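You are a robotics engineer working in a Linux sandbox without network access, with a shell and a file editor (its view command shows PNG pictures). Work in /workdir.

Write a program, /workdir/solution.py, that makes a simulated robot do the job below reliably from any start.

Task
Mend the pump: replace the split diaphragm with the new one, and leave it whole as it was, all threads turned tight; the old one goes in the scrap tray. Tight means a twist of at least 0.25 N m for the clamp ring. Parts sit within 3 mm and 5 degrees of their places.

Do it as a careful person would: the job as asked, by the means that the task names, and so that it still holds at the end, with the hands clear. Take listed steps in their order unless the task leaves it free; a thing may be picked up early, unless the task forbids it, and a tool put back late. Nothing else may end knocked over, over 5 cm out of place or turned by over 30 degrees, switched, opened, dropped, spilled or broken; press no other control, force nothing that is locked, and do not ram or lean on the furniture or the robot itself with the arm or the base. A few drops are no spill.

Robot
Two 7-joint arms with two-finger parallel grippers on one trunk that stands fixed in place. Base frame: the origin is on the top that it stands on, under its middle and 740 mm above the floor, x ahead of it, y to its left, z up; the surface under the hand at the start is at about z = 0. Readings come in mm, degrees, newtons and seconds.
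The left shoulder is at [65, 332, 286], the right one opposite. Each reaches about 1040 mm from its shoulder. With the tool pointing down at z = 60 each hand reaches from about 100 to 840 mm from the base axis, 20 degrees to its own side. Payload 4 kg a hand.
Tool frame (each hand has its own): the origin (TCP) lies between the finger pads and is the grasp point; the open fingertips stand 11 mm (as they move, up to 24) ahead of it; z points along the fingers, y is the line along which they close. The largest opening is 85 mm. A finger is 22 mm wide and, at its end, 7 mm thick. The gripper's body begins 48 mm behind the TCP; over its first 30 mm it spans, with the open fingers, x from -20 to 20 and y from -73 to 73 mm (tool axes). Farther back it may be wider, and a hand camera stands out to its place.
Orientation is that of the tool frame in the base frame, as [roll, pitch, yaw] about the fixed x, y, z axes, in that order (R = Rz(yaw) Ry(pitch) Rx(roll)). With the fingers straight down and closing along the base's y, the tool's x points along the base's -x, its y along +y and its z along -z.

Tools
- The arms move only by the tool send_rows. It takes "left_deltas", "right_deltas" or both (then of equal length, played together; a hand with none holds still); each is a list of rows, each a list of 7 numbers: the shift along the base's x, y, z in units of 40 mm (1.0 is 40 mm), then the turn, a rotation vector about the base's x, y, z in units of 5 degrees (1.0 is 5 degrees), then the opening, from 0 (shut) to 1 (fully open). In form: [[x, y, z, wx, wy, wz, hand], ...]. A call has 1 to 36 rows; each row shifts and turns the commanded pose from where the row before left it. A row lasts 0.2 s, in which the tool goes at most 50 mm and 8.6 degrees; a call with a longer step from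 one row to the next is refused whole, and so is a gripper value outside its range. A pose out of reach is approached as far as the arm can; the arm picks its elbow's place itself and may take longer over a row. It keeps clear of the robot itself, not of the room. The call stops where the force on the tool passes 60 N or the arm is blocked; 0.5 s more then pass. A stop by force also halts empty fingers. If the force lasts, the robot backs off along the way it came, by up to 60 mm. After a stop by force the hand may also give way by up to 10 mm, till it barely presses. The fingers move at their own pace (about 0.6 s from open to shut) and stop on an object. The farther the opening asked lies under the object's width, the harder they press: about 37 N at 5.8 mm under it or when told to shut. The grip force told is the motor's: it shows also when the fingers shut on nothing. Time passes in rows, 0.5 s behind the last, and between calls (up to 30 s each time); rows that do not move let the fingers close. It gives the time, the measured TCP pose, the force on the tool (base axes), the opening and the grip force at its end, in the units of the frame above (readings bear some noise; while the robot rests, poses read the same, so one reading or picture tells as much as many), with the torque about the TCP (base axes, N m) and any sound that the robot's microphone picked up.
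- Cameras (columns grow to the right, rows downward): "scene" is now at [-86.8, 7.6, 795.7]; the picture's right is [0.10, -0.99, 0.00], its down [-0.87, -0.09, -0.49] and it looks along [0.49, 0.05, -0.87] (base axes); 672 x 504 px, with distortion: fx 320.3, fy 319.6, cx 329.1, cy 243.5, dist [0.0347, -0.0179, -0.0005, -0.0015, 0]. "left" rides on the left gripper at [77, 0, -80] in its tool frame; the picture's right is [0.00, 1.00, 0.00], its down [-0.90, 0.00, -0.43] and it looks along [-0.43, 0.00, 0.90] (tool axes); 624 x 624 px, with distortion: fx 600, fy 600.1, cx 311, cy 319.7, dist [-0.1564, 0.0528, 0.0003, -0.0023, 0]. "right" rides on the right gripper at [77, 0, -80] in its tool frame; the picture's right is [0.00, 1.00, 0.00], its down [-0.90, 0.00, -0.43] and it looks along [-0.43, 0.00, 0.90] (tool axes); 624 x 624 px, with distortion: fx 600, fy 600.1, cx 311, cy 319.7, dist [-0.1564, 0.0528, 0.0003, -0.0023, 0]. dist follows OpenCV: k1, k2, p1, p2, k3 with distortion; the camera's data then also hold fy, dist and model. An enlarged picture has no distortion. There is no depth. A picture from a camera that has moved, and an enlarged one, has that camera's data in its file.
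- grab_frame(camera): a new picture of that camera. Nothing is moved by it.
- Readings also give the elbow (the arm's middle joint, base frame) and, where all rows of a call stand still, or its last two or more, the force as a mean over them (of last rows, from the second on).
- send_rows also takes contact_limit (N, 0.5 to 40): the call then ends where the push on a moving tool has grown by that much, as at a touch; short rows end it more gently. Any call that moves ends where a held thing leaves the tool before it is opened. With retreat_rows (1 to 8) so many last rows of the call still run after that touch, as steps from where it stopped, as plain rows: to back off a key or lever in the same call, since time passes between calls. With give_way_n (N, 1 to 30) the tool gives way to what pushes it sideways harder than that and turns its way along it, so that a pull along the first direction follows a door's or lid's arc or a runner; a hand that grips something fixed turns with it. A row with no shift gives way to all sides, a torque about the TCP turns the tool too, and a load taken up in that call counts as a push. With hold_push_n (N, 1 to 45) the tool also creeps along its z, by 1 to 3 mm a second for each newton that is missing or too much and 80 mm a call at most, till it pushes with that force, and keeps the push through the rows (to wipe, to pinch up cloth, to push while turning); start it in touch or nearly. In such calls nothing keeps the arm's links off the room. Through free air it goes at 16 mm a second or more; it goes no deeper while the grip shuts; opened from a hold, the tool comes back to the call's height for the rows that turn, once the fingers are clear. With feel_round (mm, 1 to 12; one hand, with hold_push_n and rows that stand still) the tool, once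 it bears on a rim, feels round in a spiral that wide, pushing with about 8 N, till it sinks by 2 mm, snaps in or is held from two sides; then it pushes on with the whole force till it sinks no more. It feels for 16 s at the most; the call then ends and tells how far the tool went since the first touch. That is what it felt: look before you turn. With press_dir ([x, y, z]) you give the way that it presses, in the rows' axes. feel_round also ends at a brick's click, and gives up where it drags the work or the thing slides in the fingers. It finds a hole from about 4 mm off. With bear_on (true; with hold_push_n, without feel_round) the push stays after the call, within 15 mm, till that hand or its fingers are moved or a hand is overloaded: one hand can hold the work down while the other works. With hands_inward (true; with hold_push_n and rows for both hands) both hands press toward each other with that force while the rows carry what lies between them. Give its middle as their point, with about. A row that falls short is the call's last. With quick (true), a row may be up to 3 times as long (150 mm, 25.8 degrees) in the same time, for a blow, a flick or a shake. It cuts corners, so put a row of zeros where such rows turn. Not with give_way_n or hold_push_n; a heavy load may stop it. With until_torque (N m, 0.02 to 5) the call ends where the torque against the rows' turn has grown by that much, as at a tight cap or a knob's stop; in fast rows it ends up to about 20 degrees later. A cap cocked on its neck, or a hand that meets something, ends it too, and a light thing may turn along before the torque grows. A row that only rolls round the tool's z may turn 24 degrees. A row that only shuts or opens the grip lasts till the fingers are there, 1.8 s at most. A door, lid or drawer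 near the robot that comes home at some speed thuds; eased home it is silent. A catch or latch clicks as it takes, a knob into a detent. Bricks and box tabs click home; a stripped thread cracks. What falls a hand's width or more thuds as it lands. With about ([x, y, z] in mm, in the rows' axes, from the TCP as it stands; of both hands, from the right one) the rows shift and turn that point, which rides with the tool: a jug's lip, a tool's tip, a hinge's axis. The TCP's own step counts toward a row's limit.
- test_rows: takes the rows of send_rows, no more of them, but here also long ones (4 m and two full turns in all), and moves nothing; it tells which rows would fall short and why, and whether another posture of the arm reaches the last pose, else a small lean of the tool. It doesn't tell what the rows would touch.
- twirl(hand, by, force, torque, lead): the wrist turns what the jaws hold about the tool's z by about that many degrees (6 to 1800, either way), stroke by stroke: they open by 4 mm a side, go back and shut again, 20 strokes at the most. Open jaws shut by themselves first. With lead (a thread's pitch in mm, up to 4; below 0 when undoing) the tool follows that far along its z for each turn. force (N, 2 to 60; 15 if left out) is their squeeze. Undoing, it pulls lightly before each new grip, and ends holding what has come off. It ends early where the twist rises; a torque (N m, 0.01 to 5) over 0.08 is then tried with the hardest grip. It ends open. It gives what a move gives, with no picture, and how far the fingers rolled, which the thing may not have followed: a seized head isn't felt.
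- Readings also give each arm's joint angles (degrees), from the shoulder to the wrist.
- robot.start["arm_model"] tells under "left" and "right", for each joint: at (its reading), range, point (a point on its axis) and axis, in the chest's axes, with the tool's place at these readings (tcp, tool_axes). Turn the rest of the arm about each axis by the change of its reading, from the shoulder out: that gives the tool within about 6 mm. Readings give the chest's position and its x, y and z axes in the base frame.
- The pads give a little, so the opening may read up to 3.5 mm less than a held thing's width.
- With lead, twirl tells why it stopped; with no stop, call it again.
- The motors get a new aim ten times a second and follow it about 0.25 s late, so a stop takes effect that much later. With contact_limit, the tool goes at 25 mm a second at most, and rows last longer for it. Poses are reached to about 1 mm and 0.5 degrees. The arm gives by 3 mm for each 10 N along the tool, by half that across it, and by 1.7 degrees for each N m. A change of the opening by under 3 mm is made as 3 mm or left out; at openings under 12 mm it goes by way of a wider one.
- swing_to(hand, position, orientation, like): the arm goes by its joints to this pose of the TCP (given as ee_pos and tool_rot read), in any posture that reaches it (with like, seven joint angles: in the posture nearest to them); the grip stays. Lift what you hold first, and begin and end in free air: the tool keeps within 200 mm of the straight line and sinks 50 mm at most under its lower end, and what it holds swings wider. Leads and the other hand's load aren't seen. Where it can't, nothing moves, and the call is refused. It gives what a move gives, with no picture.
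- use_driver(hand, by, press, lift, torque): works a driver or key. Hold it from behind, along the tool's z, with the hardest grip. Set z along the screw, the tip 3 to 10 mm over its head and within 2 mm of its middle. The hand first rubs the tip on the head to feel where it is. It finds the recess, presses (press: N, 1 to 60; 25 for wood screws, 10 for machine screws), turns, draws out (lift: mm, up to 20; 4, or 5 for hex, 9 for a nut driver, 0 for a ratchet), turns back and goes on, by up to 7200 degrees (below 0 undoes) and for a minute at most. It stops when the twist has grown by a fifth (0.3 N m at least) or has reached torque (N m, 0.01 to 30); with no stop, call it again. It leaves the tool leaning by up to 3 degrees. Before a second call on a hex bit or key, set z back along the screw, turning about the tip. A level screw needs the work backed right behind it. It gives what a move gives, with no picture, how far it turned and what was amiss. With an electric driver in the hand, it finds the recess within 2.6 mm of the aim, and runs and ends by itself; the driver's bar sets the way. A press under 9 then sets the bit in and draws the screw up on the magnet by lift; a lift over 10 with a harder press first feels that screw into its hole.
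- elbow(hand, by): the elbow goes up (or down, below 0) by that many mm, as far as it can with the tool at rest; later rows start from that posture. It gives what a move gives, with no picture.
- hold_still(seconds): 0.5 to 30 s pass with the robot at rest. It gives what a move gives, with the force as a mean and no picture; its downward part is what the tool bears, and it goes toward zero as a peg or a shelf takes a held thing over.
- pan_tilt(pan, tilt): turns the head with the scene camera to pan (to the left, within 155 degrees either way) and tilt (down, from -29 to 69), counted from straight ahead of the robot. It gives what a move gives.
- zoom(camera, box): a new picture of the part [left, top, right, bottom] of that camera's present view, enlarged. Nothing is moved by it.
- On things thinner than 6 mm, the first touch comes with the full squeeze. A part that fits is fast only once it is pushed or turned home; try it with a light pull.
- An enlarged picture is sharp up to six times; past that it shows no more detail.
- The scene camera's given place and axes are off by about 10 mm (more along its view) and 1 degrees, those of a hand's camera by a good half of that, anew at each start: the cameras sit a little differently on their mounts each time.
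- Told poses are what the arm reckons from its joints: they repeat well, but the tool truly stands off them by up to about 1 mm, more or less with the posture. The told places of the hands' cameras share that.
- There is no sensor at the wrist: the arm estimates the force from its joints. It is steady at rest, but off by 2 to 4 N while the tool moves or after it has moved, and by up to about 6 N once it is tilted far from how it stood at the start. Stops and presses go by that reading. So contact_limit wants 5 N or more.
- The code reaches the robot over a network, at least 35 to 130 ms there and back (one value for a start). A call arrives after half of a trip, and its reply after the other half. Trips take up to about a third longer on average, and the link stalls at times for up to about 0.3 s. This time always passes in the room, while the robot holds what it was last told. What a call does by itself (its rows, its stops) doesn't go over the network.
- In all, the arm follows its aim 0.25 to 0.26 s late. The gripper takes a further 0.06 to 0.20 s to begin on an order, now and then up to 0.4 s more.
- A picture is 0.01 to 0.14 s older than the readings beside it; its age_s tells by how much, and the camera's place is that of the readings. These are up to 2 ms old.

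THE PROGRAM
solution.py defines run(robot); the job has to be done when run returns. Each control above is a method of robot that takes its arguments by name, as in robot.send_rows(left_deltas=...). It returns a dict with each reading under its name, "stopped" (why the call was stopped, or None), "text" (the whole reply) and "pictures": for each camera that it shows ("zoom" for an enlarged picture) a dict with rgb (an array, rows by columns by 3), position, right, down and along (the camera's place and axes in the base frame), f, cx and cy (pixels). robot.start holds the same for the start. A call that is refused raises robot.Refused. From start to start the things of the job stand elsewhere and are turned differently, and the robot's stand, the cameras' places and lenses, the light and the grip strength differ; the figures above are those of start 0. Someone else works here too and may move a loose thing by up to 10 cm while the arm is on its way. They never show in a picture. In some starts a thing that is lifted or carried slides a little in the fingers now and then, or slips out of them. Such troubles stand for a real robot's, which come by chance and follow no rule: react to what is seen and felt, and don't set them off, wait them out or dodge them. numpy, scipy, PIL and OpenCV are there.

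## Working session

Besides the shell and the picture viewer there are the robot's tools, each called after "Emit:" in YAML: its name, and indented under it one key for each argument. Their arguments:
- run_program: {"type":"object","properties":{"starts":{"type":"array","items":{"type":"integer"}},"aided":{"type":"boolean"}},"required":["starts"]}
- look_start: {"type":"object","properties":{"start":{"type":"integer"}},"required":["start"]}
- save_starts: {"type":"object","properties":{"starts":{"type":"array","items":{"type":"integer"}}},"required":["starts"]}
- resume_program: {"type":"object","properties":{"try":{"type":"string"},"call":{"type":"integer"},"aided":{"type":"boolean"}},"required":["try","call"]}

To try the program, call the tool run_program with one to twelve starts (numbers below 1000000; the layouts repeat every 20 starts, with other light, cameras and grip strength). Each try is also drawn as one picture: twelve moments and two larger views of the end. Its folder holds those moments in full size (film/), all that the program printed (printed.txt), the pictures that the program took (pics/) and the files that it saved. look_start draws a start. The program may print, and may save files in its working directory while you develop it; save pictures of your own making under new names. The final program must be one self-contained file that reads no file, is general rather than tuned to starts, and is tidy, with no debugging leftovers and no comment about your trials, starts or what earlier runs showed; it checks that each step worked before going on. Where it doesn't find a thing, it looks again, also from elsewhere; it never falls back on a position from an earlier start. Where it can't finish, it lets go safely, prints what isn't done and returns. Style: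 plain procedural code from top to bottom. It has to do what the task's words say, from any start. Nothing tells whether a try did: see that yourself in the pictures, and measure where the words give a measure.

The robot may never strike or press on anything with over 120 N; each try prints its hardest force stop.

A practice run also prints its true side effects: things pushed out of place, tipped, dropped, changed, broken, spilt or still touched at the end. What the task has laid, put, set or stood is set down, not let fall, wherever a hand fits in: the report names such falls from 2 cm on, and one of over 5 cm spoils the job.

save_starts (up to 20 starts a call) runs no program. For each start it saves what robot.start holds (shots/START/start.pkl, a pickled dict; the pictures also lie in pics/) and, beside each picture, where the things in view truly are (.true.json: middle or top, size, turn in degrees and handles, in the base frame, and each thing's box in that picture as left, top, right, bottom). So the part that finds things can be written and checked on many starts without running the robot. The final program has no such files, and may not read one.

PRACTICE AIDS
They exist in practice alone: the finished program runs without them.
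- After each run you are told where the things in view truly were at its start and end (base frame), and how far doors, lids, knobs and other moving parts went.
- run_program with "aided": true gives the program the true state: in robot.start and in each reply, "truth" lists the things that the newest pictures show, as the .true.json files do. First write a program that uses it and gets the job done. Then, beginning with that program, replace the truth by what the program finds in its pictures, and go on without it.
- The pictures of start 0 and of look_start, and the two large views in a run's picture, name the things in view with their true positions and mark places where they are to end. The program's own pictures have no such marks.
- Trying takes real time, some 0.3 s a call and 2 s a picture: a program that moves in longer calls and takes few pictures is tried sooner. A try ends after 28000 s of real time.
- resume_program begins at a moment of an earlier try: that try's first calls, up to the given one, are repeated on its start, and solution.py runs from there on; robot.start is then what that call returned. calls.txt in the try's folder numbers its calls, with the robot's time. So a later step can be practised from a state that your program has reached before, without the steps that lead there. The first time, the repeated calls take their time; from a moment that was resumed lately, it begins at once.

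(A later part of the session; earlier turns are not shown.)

View /workdir/v/ver.png

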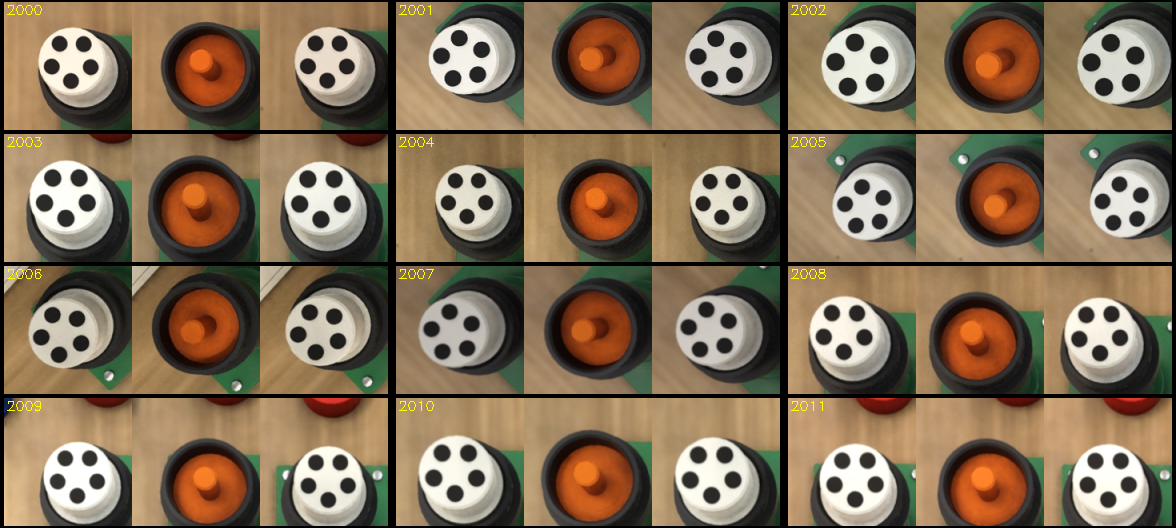

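View /workdir/v/b.png

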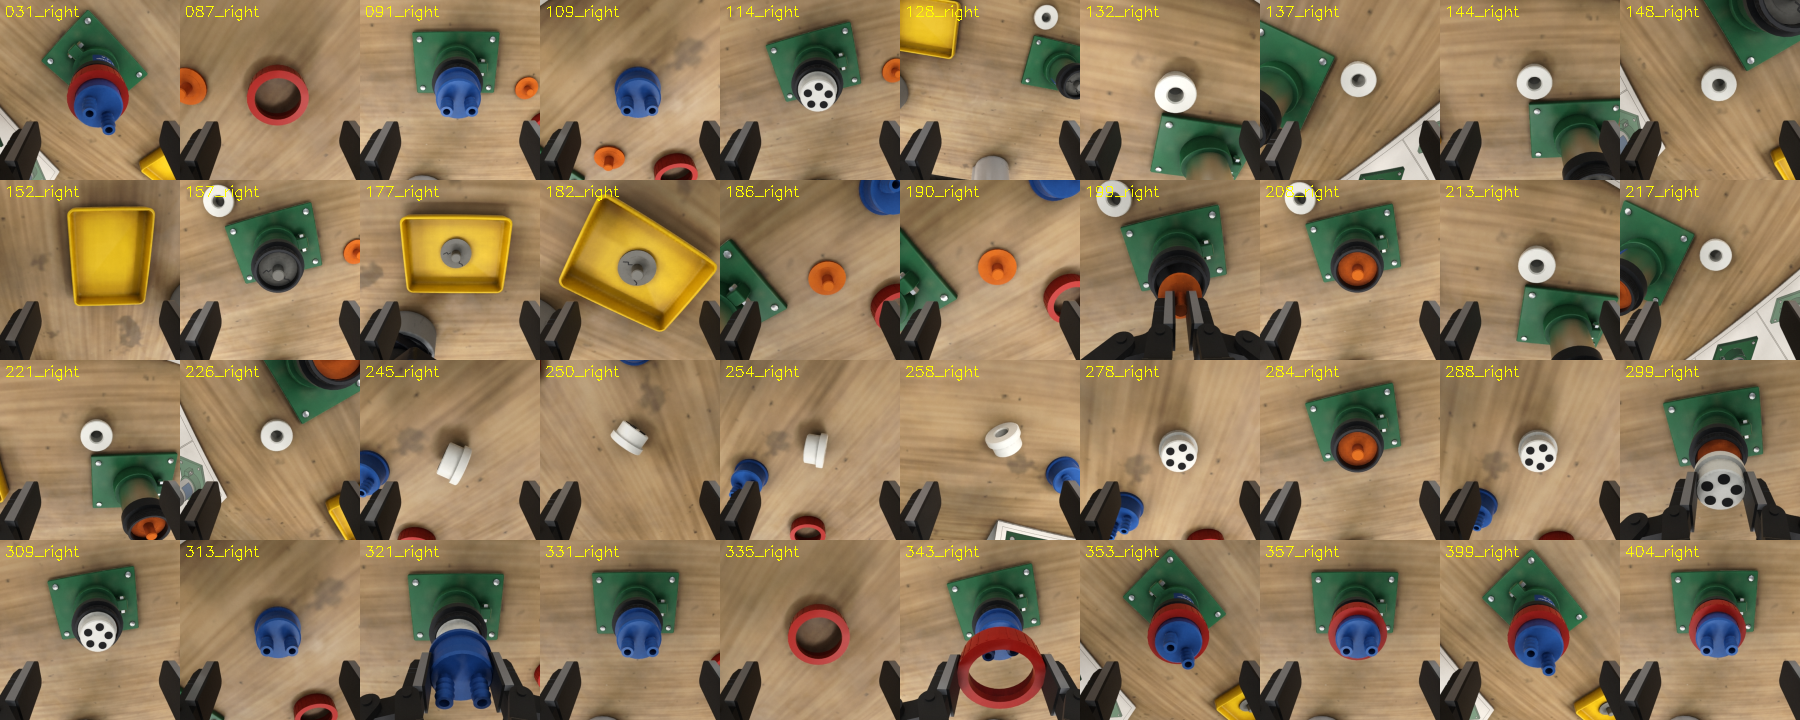

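View /workdir/v/c.png

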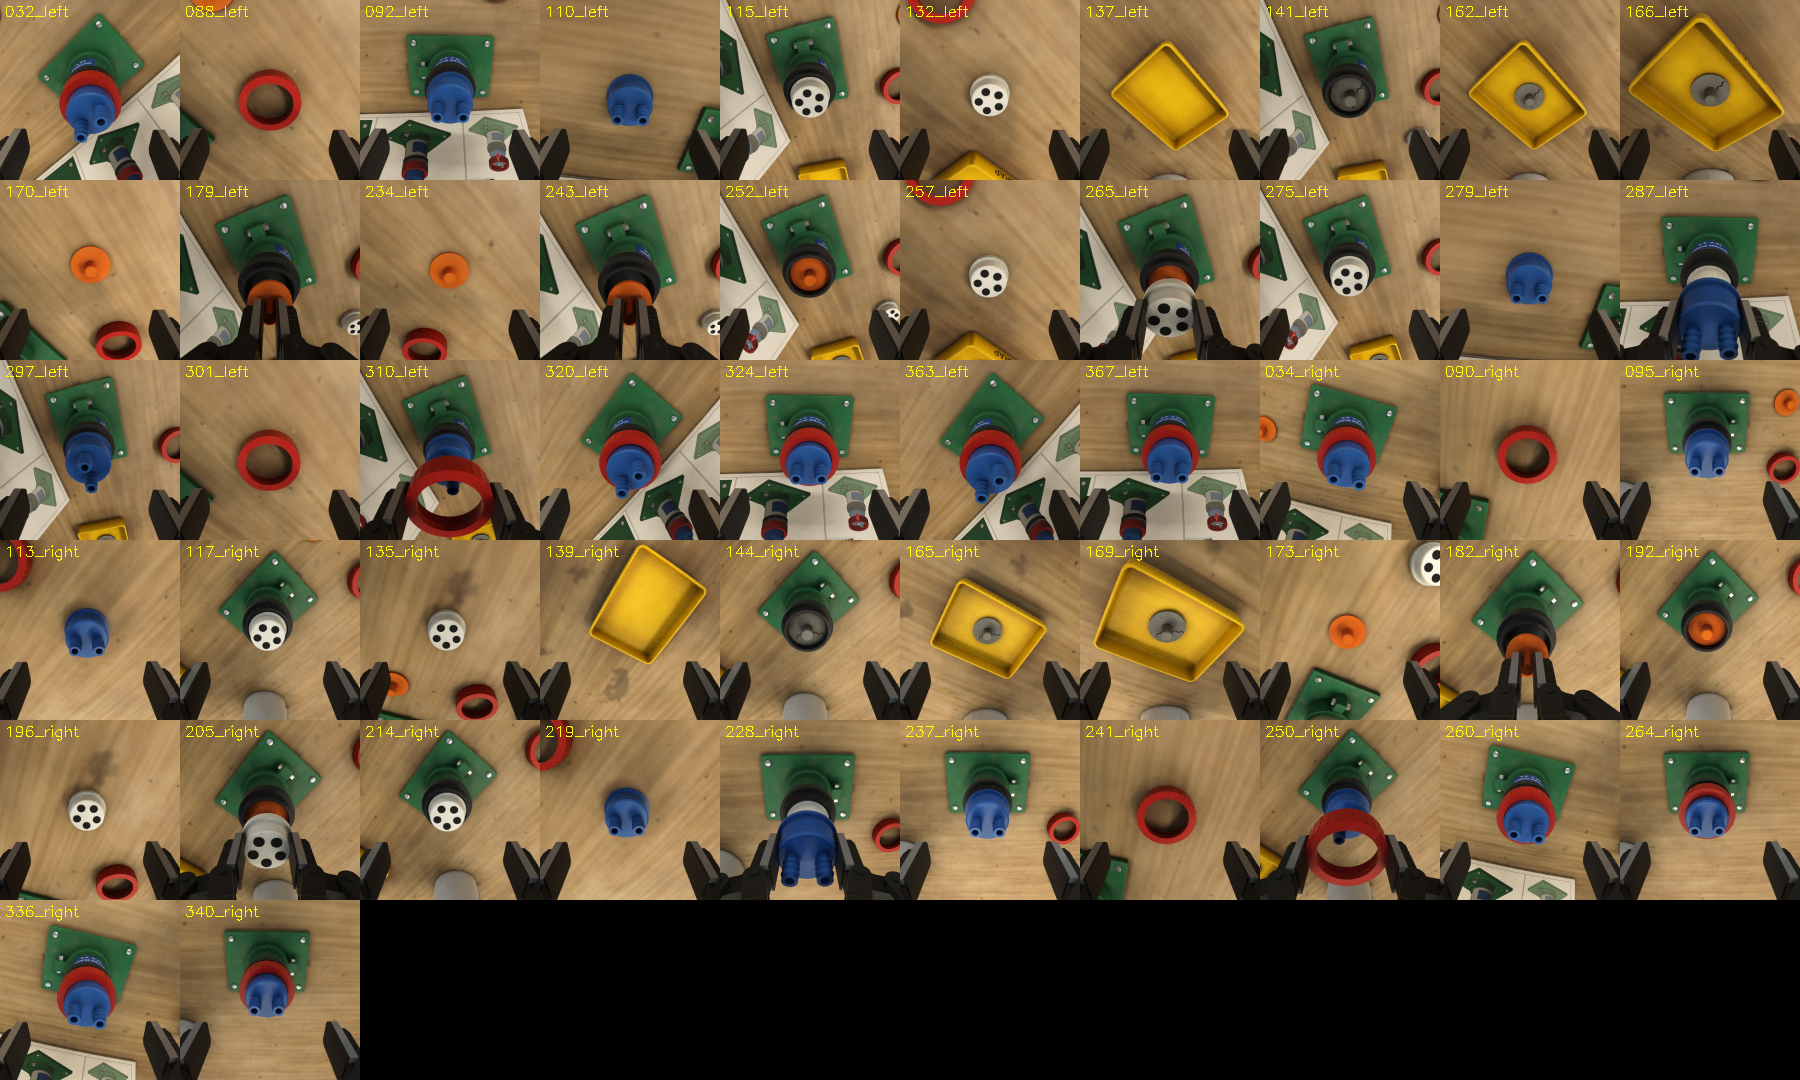

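Emit:
run_program:
  starts: [2012,2013,2014,2015,2016,2017,2018,2019,2020,2024,2026,2031]

```text
start 2012: the program ran to its end; ended at 477 s after 276 calls; force stops 0; side effects: none; picture: runs/052_start2012/film.png
truly, at the start (base frame, mm): new diaphragm middle [216.0, -127.0, 10.0], turned 44.0 degrees; pump head middle [220.0, 0.0, 123.0], turned -90.0 degrees; clamp ring middle [220.0, 0.0, 101.0], turned -90.0 degrees; scrap tray inside top [250.0, 270.0, 4.0], turned -90.0 degrees; pump leaflet middle [494.0, -37.0, 133.0], turned -93.0 degrees; scrap tray middle [250.0, 270.0, 13.0], turned -90.0 degrees
truly, at the end (base frame, mm): pump head middle [220.0, 0.0, 123.0], turned -90.0 degrees; clamp ring middle [220.0, 0.0, 101.0], turned 26.0 degrees; split diaphragm middle [250.0, 269.0, 14.0], turned -77.0 degrees; scrap tray inside top [250.0, 270.0, 4.0], turned -90.0 degrees; pump leaflet middle [494.0, -37.0, 133.0], turned -93.0 degrees; scrap tray middle [250.0, 270.0, 13.0], turned -90.0 degrees
The pump is mended; the clamp ring was tightened with 0.72 N m.

start 2013: the program ran to its end; ended at 504 s after 320 calls; force stops 0; side effects: none; picture: runs/052_start2013/film.png
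truly, at the start (base frame, mm): new diaphragm middle [370.0, -355.0, 10.0], turned 75.0 degrees; pump head middle [368.0, -198.0, 123.0], turned -45.0 degrees; clamp ring middle [368.0, -198.0, 101.0], turned -45.0 degrees; scrap tray inside top [198.0, 14.0, 4.0], turned -45.0 degrees; pump leaflet middle [534.0, -135.0, 133.0], turned -45.0 degrees; scrap tray middle [198.0, 14.0, 13.0], turned -45.0 degrees
truly, at the end (base frame, mm): pump head middle [367.0, -197.0, 123.0], turned -46.0 degrees; clamp ring middle [368.0, -198.0, 101.0], turned 59.0 degrees; split diaphragm middle [198.0, 15.0, 14.0], turned -6.0 degrees; scrap tray inside top [198.0, 14.0, 4.0], turned -45.0 degrees; pump leaflet middle [534.0, -135.0, 133.0], turned -45.0 degrees; scrap tray middle [198.0, 14.0, 13.0], turned -45.0 degrees
The pump is mended; the clamp ring was tightened with 0.70 N m.

start 2014: the program ran to its end; ended at 461 s after 279 calls; force stops 0; side effects: none; picture: runs/052_start2014/film.png
truly, at the start (base frame, mm): new diaphragm middle [350.0, -284.0, 10.0], turned 42.0 degrees; pump head middle [270.0, -150.0, 123.0], turned -90.0 degrees; clamp ring middle [270.0, -150.0, 101.0], turned -90.0 degrees; scrap tray inside top [300.0, 120.0, 4.0], turned -90.0 degrees; pump leaflet middle [530.0, -26.0, 133.0], turned -96.0 degrees; scrap tray middle [300.0, 120.0, 13.0], turned -90.0 degrees
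truly, at the end (base frame, mm): pump head middle [270.0, -150.0, 123.0], turned -90.0 degrees; clamp ring middle [270.0, -150.0, 101.0], turned -18.0 degrees; split diaphragm middle [300.0, 121.0, 14.0], turned -73.0 degrees; scrap tray inside top [300.0, 120.0, 4.0], turned -90.0 degrees; pump leaflet middle [530.0, -26.0, 133.0], turned -96.0 degrees; scrap tray middle [300.0, 120.0, 13.0], turned -90.0 degrees; fuse block middle [325.0, 688.0, 9.0], turned -90.0 degrees
The pump is mended; the clamp ring was tightened with 0.77 N m.

start 2015: the program ran to its end; ended at 448 s after 284 calls; force stops 0; side effects: none; picture: runs/052_start2015/film.png
truly, at the start (base frame, mm): new diaphragm middle [266.0, -322.0, 10.0], turned 105.0 degrees; pump head middle [368.0, -269.0, 123.0], turned -45.0 degrees; clamp ring middle [368.0, -269.0, 101.0], turned -45.0 degrees; scrap tray inside top [198.0, -57.0, 4.0], turned -45.0 degrees; pump leaflet middle [535.0, -168.0, 133.0], turned -58.0 degrees
truly, at the end (base frame, mm): pump head middle [368.0, -269.0, 123.0], turned -45.0 degrees; clamp ring middle [368.0, -269.0, 101.0], turned 64.0 degrees; split diaphragm middle [198.0, -57.0, 14.0], turned -35.0 degrees; scrap tray inside top [198.0, -57.0, 4.0], turned -45.0 degrees; pump leaflet middle [535.0, -168.0, 133.0], turned -58.0 degrees; scrap tray middle [198.0, -57.0, 13.0], turned -45.0 degrees
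The pump is mended; the clamp ring was tightened with 0.75 N m.

start 2016: the program ran to its end; ended at 481 s after 282 calls; force stops 0; side effects: none; picture: runs/052_start2016/film.png
truly, at the start (base frame, mm): new diaphragm middle [430.0, -425.0, 10.0], turned -30.0 degrees; pump head middle [438.0, -269.0, 123.0], turned -45.0 degrees; clamp ring middle [438.0, -269.0, 101.0], turned -45.0 degrees; scrap tray inside top [269.0, -57.0, 4.0], turned -45.0 degrees; pump leaflet middle [574.0, -53.0, 133.0], turned -43.0 degrees; scrap tray middle [269.0, -57.0, 13.0], turned -45.0 degrees
truly, at the end (base frame, mm): pump head middle [439.0, -269.0, 123.0], turned -45.0 degrees; clamp ring middle [438.0, -269.0, 101.0], turned 65.0 degrees; split diaphragm middle [270.0, -56.0, 14.0], turned -7.0 degrees; scrap tray inside top [269.0, -57.0, 4.0], turned -45.0 degrees; pump leaflet middle [574.0, -53.0, 133.0], turned -43.0 degrees; scrap tray middle [269.0, -57.0, 13.0], turned -45.0 degrees
The pump is mended; the clamp ring was tightened with 0.74 N m.

start 2017: the program ran to its end; ended at 478 s after 293 calls; force stops 0; side effects: none; picture: runs/052_start2017/film.png
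truly, at the start (base frame, mm): new diaphragm middle [274.0, -25.0, 10.0], turned 134.0 degrees; pump head middle [270.0, -150.0, 123.0], turned -90.0 degrees; clamp ring middle [270.0, -150.0, 101.0], turned -90.0 degrees; scrap tray inside top [300.0, 120.0, 4.0], turned -90.0 degrees; pump leaflet middle [544.0, -43.0, 133.0], turned -89.0 degrees; scrap tray middle [300.0, 120.0, 13.0], turned -90.0 degrees
truly, at the end (base frame, mm): pump head middle [270.0, -150.0, 123.0], turned -90.0 degrees; clamp ring middle [270.0, -150.0, 101.0], turned -21.0 degrees; split diaphragm middle [300.0, 119.0, 14.0], turned -72.0 degrees; scrap tray inside top [300.0, 120.0, 4.0], turned -90.0 degrees; pump leaflet middle [544.0, -43.0, 133.0], turned -89.0 degrees; scrap tray middle [300.0, 120.0, 13.0], turned -90.0 degrees
The pump is mended; the clamp ring was tightened with 1.17 N m.

start 2018: the program ran to its end; ended at 485 s after 290 calls; force stops 0; side effects: none; picture: runs/052_start2018/film.png
truly, at the start (base frame, mm): new diaphragm middle [421.0, -221.0, 10.0], turned 50.0 degrees; pump head middle [332.0, -163.0, 123.0], turned -45.0 degrees; clamp ring middle [332.0, -163.0, 101.0], turned -45.0 degrees; scrap tray inside top [163.0, 49.0, 4.0], turned -45.0 degrees; pump leaflet middle [552.0, -65.0, 133.0], turned -49.0 degrees
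truly, at the end (base frame, mm): new diaphragm middle [333.0, -162.0, 98.0], turned 66.0 degrees; pump head middle [332.0, -162.0, 123.0], turned -45.0 degrees; clamp ring middle [332.0, -163.0, 101.0], turned 64.0 degrees; split diaphragm middle [164.0, 50.0, 14.0], turned -44.0 degrees; scrap tray inside top [163.0, 50.0, 4.0], turned -45.0 degrees; pump leaflet middle [552.0, -65.0, 133.0], turned -49.0 degrees; scrap tray middle [163.0, 50.0, 13.0], turned -45.0 degrees
The pump is mended; the clamp ring was tightened with 1.06 N m.

start 2019: the program ran to its end; ended at 488 s after 301 calls; force stops 0; side effects: none; picture: runs/052_start2019/film.png
truly, at the start (base frame, mm): new diaphragm middle [336.0, -155.0, 10.0], turned -42.0 degrees; pump head middle [220.0, -100.0, 123.0], turned -90.0 degrees; clamp ring middle [220.0, -100.0, 101.0], turned -90.0 degrees; scrap tray inside top [250.0, 170.0, 4.0], turned -90.0 degrees; pump leaflet middle [500.0, 18.0, 133.0], turned -92.0 degrees
truly, at the end (base frame, mm): pump head middle [220.0, -100.0, 123.0], turned -89.0 degrees; clamp ring middle [220.0, -100.0, 101.0], turned 18.0 degrees; split diaphragm middle [263.0, 171.0, 14.0], turned -54.0 degrees; scrap tray inside top [250.0, 170.0, 4.0], turned -90.0 degrees; pump leaflet middle [500.0, 18.0, 133.0], turned -92.0 degrees; scrap tray middle [250.0, 170.0, 13.0], turned -90.0 degrees
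The pump is mended; the clamp ring was tightened with 0.83 N m.

start 2020: the program ran to its end; ended at 506 s after 321 calls; force stops 0; side effects: none; picture: runs/052_start2020/film.png
truly, at the start (base frame, mm): new diaphragm middle [320.0, -156.0, 10.0], turned -177.0 degrees; pump head middle [320.0, 100.0, 123.0], turned -90.0 degrees; clamp ring middle [320.0, 100.0, 101.0], turned -90.0 degrees; scrap tray inside top [350.0, 370.0, 4.0], turned -90.0 degrees; scrap tray middle [350.0, 370.0, 13.0], turned -90.0 degrees; pump leaflet middle [517.0, 11.0, 133.0], turned -106.0 degrees
truly, at the end (base frame, mm): pump head middle [320.0, 100.0, 123.0], turned -90.0 degrees; clamp ring middle [320.0, 100.0, 101.0], turned 28.0 degrees; split diaphragm middle [351.0, 370.0, 14.0], turned -82.0 degrees; scrap tray inside top [350.0, 370.0, 4.0], turned -90.0 degrees; pump leaflet middle [517.0, 11.0, 133.0], turned -106.0 degrees; scrap tray middle [350.0, 370.0, 13.0], turned -90.0 degrees
The pump is mended; the clamp ring was tightened with 0.73 N m.

start 2024: the program ran to its end; ended at 493 s after 302 calls; force stops 0; side effects: none; picture: runs/052_start2024/film.png
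truly, at the start (base frame, mm): new diaphragm middle [256.0, -627.0, 10.0], turned 109.0 degrees; pump head middle [220.0, -500.0, 123.0], turned -90.0 degrees; clamp ring middle [220.0, -500.0, 101.0], turned -90.0 degrees; scrap tray inside top [250.0, -230.0, 4.0], turned -90.0 degrees
truly, at the end (base frame, mm): pump head middle [220.0, -500.0, 123.0], turned -89.0 degrees; clamp ring middle [220.0, -500.0, 101.0], turned 8.0 degrees; split diaphragm middle [250.0, -231.0, 14.0], turned -16.0 degrees; scrap tray inside top [250.0, -230.0, 4.0], turned -90.0 degrees; pump leaflet middle [485.0, -569.0, 133.0], turned -93.0 degrees; scrap tray middle [250.0, -230.0, 13.0], turned -90.0 degrees; fuse block middle [275.0, 338.0, 9.0], turned -90.0 degrees
The pump is mended; the clamp ring was tightened with 0.76 N m.

start 2026: the program ran to its end; ended at 452 s after 281 calls; force stops 0; side effects: none; picture: runs/052_start2026/film.png
truly, at the start (base frame, mm): new diaphragm middle [627.0, 425.0, 10.0], turned 64.0 degrees; pump head middle [481.0, 509.0, 123.0], turned 45.0 degrees; clamp ring middle [481.0, 509.0, 101.0], turned 45.0 degrees; scrap tray inside top [269.0, 339.0, 4.0], turned 45.0 degrees; pump leaflet middle [405.0, 688.0, 133.0], turned 48.0 degrees; scrap tray middle [269.0, 339.0, 13.0], turned 45.0 degrees
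truly, at the end (base frame, mm): pump head middle [481.0, 508.0, 123.0], turned 45.0 degrees; clamp ring middle [481.0, 509.0, 101.0], turned 155.0 degrees; split diaphragm middle [269.0, 338.0, 14.0], turned 17.0 degrees; scrap tray inside top [269.0, 339.0, 4.0], turned 45.0 degrees; pump leaflet middle [405.0, 688.0, 133.0], turned 48.0 degrees; scrap tray middle [269.0, 339.0, 13.0], turned 45.0 degrees
The pump is mended; the clamp ring was tightened with 0.80 N m.

start 2031: the program ran to its end; ended at 482 s after 282 calls; force stops 0; side effects: none; picture: runs/052_start2031/film.png
truly, at the start (base frame, mm): new diaphragm middle [286.0, -243.0, 10.0], turned 57.0 degrees; pump head middle [220.0, -100.0, 123.0], turned -90.0 degrees; clamp ring middle [220.0, -100.0, 101.0], turned -90.0 degrees; scrap tray inside top [250.0, 170.0, 4.0], turned -90.0 degrees; pump leaflet middle [471.0, 3.0, 133.0], turned -77.0 degrees; scrap tray middle [250.0, 170.0, 13.0], turned -90.0 degrees
truly, at the end (base frame, mm): pump head middle [220.0, -100.0, 123.0], turned -90.0 degrees; clamp ring middle [220.0, -100.0, 101.0], turned 25.0 degrees; split diaphragm middle [261.0, 170.0, 14.0], turned -55.0 degrees; scrap tray inside top [250.0, 170.0, 4.0], turned -90.0 degrees; pump leaflet middle [471.0, 3.0, 133.0], turned -77.0 degrees; scrap tray middle [250.0, 170.0, 13.0], turned -90.0 degrees
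The pump is mended; the clamp ring was tightened with 0.75 N m.
```

```bash
cd /workdir; python3 verify.py runs/052_start*; cp v/a.png v/ver.png; for d in runs/052_start*; do echo "$d pics $(ls $d/pics/*.png | wc -l) calls $(wc -l < $d/calls.txt)"; done
cat > strip.py <<'E'
import sys,glob,cv2,numpy as np
out=sys.argv[1]; rows=[]
for run in sys.argv[2:]:
    fs=sorted(glob.glob(run+'/pics/*.png'))[10:]
    ims=[cv2.resize(cv2.imread(f),(104,104),interpolation=cv2.INTER_AREA) for f in fs][:36]
    cv2.putText(ims[0],run[-4:],(2,14),0,0.5,(0,255,255),2)
    ims+=[np.zeros((104,104,3),np.uint8)]*(36-len(ims))
    rows+= [np.hstack(ims[:18]),np.hstack(ims[18:])]
cv2.imwrite(out,np.vstack(rows))
E
python3 strip.py v/b.png runs/052_start201[2-7]; python3 strip.py v/c.png runs/052_start201[89] runs/052_start202* runs/052_start2031; python3 strip.py v/d.png runs/051_start200[0-37]; python3 strip.py v/e.png runs/051_start200[89] runs/051_start201[01]; cmp solution.py final_v2.py && cmp solution.py runs/052_start2031/solution.py && echo final in place
```

```text
2012 block turn after - before -0.0 deg spot radius 10.54 -> 10.57 pics 116 193 216
2013 block turn after - before -0.5 deg spot radius 10.33 -> 10.31 pics 114 193 251
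2014 block turn after - before -0.3 deg spot radius 10.03 -> 10.01 pics 117 195 218
2015 block turn after - before 0.2 deg spot radius 10.35 -> 10.35 pics 114 202 225
2016 block turn after - before 0.4 deg spot radius 10.45 -> 10.44 pics 121 199 221
2017 block turn after - before 2.2 deg spot radius 10.16 -> 10.14 pics 117 199 228
2018 block turn after - before 0.8 deg spot radius 10.37 -> 10.37 pics 121 197 220
2019 block turn after - before -0.2 deg spot radius 10.47 -> 10.48 pics 120 199 221
2020 block turn after - before 0.7 deg spot radius 10.73 -> 10.72 pics 118 224 247
2024 block turn after - before 0.5 deg spot radius 10.84 -> 10.84 pics 114 218 240
2026 block turn after - before -0.3 deg spot radius 9.93 -> 9.91 pics 115 194 216
2031 block turn after - before -0.4 deg spot radius 10.61 -> 10.61 pics 118 196 219
runs/052_start2012 pics 35 calls 276
runs/052_start2013 pics 36 calls 320
runs/052_start2014 pics 36 calls 279
runs/052_start2015 pics 36 calls 284
runs/052_start2016 pics 36 calls 282
runs/052_start2017 pics 37 calls 293
runs/052_start2018 pics 35 calls 290
runs/052_start2019 pics 36 calls 301
runs/052_start2020 pics 41 calls 321
runs/052_start2024 pics 40 calls 302
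runs/052_start2026 pics 36 calls 281
runs/052_start2031 pics 36 calls 282
final in place
```

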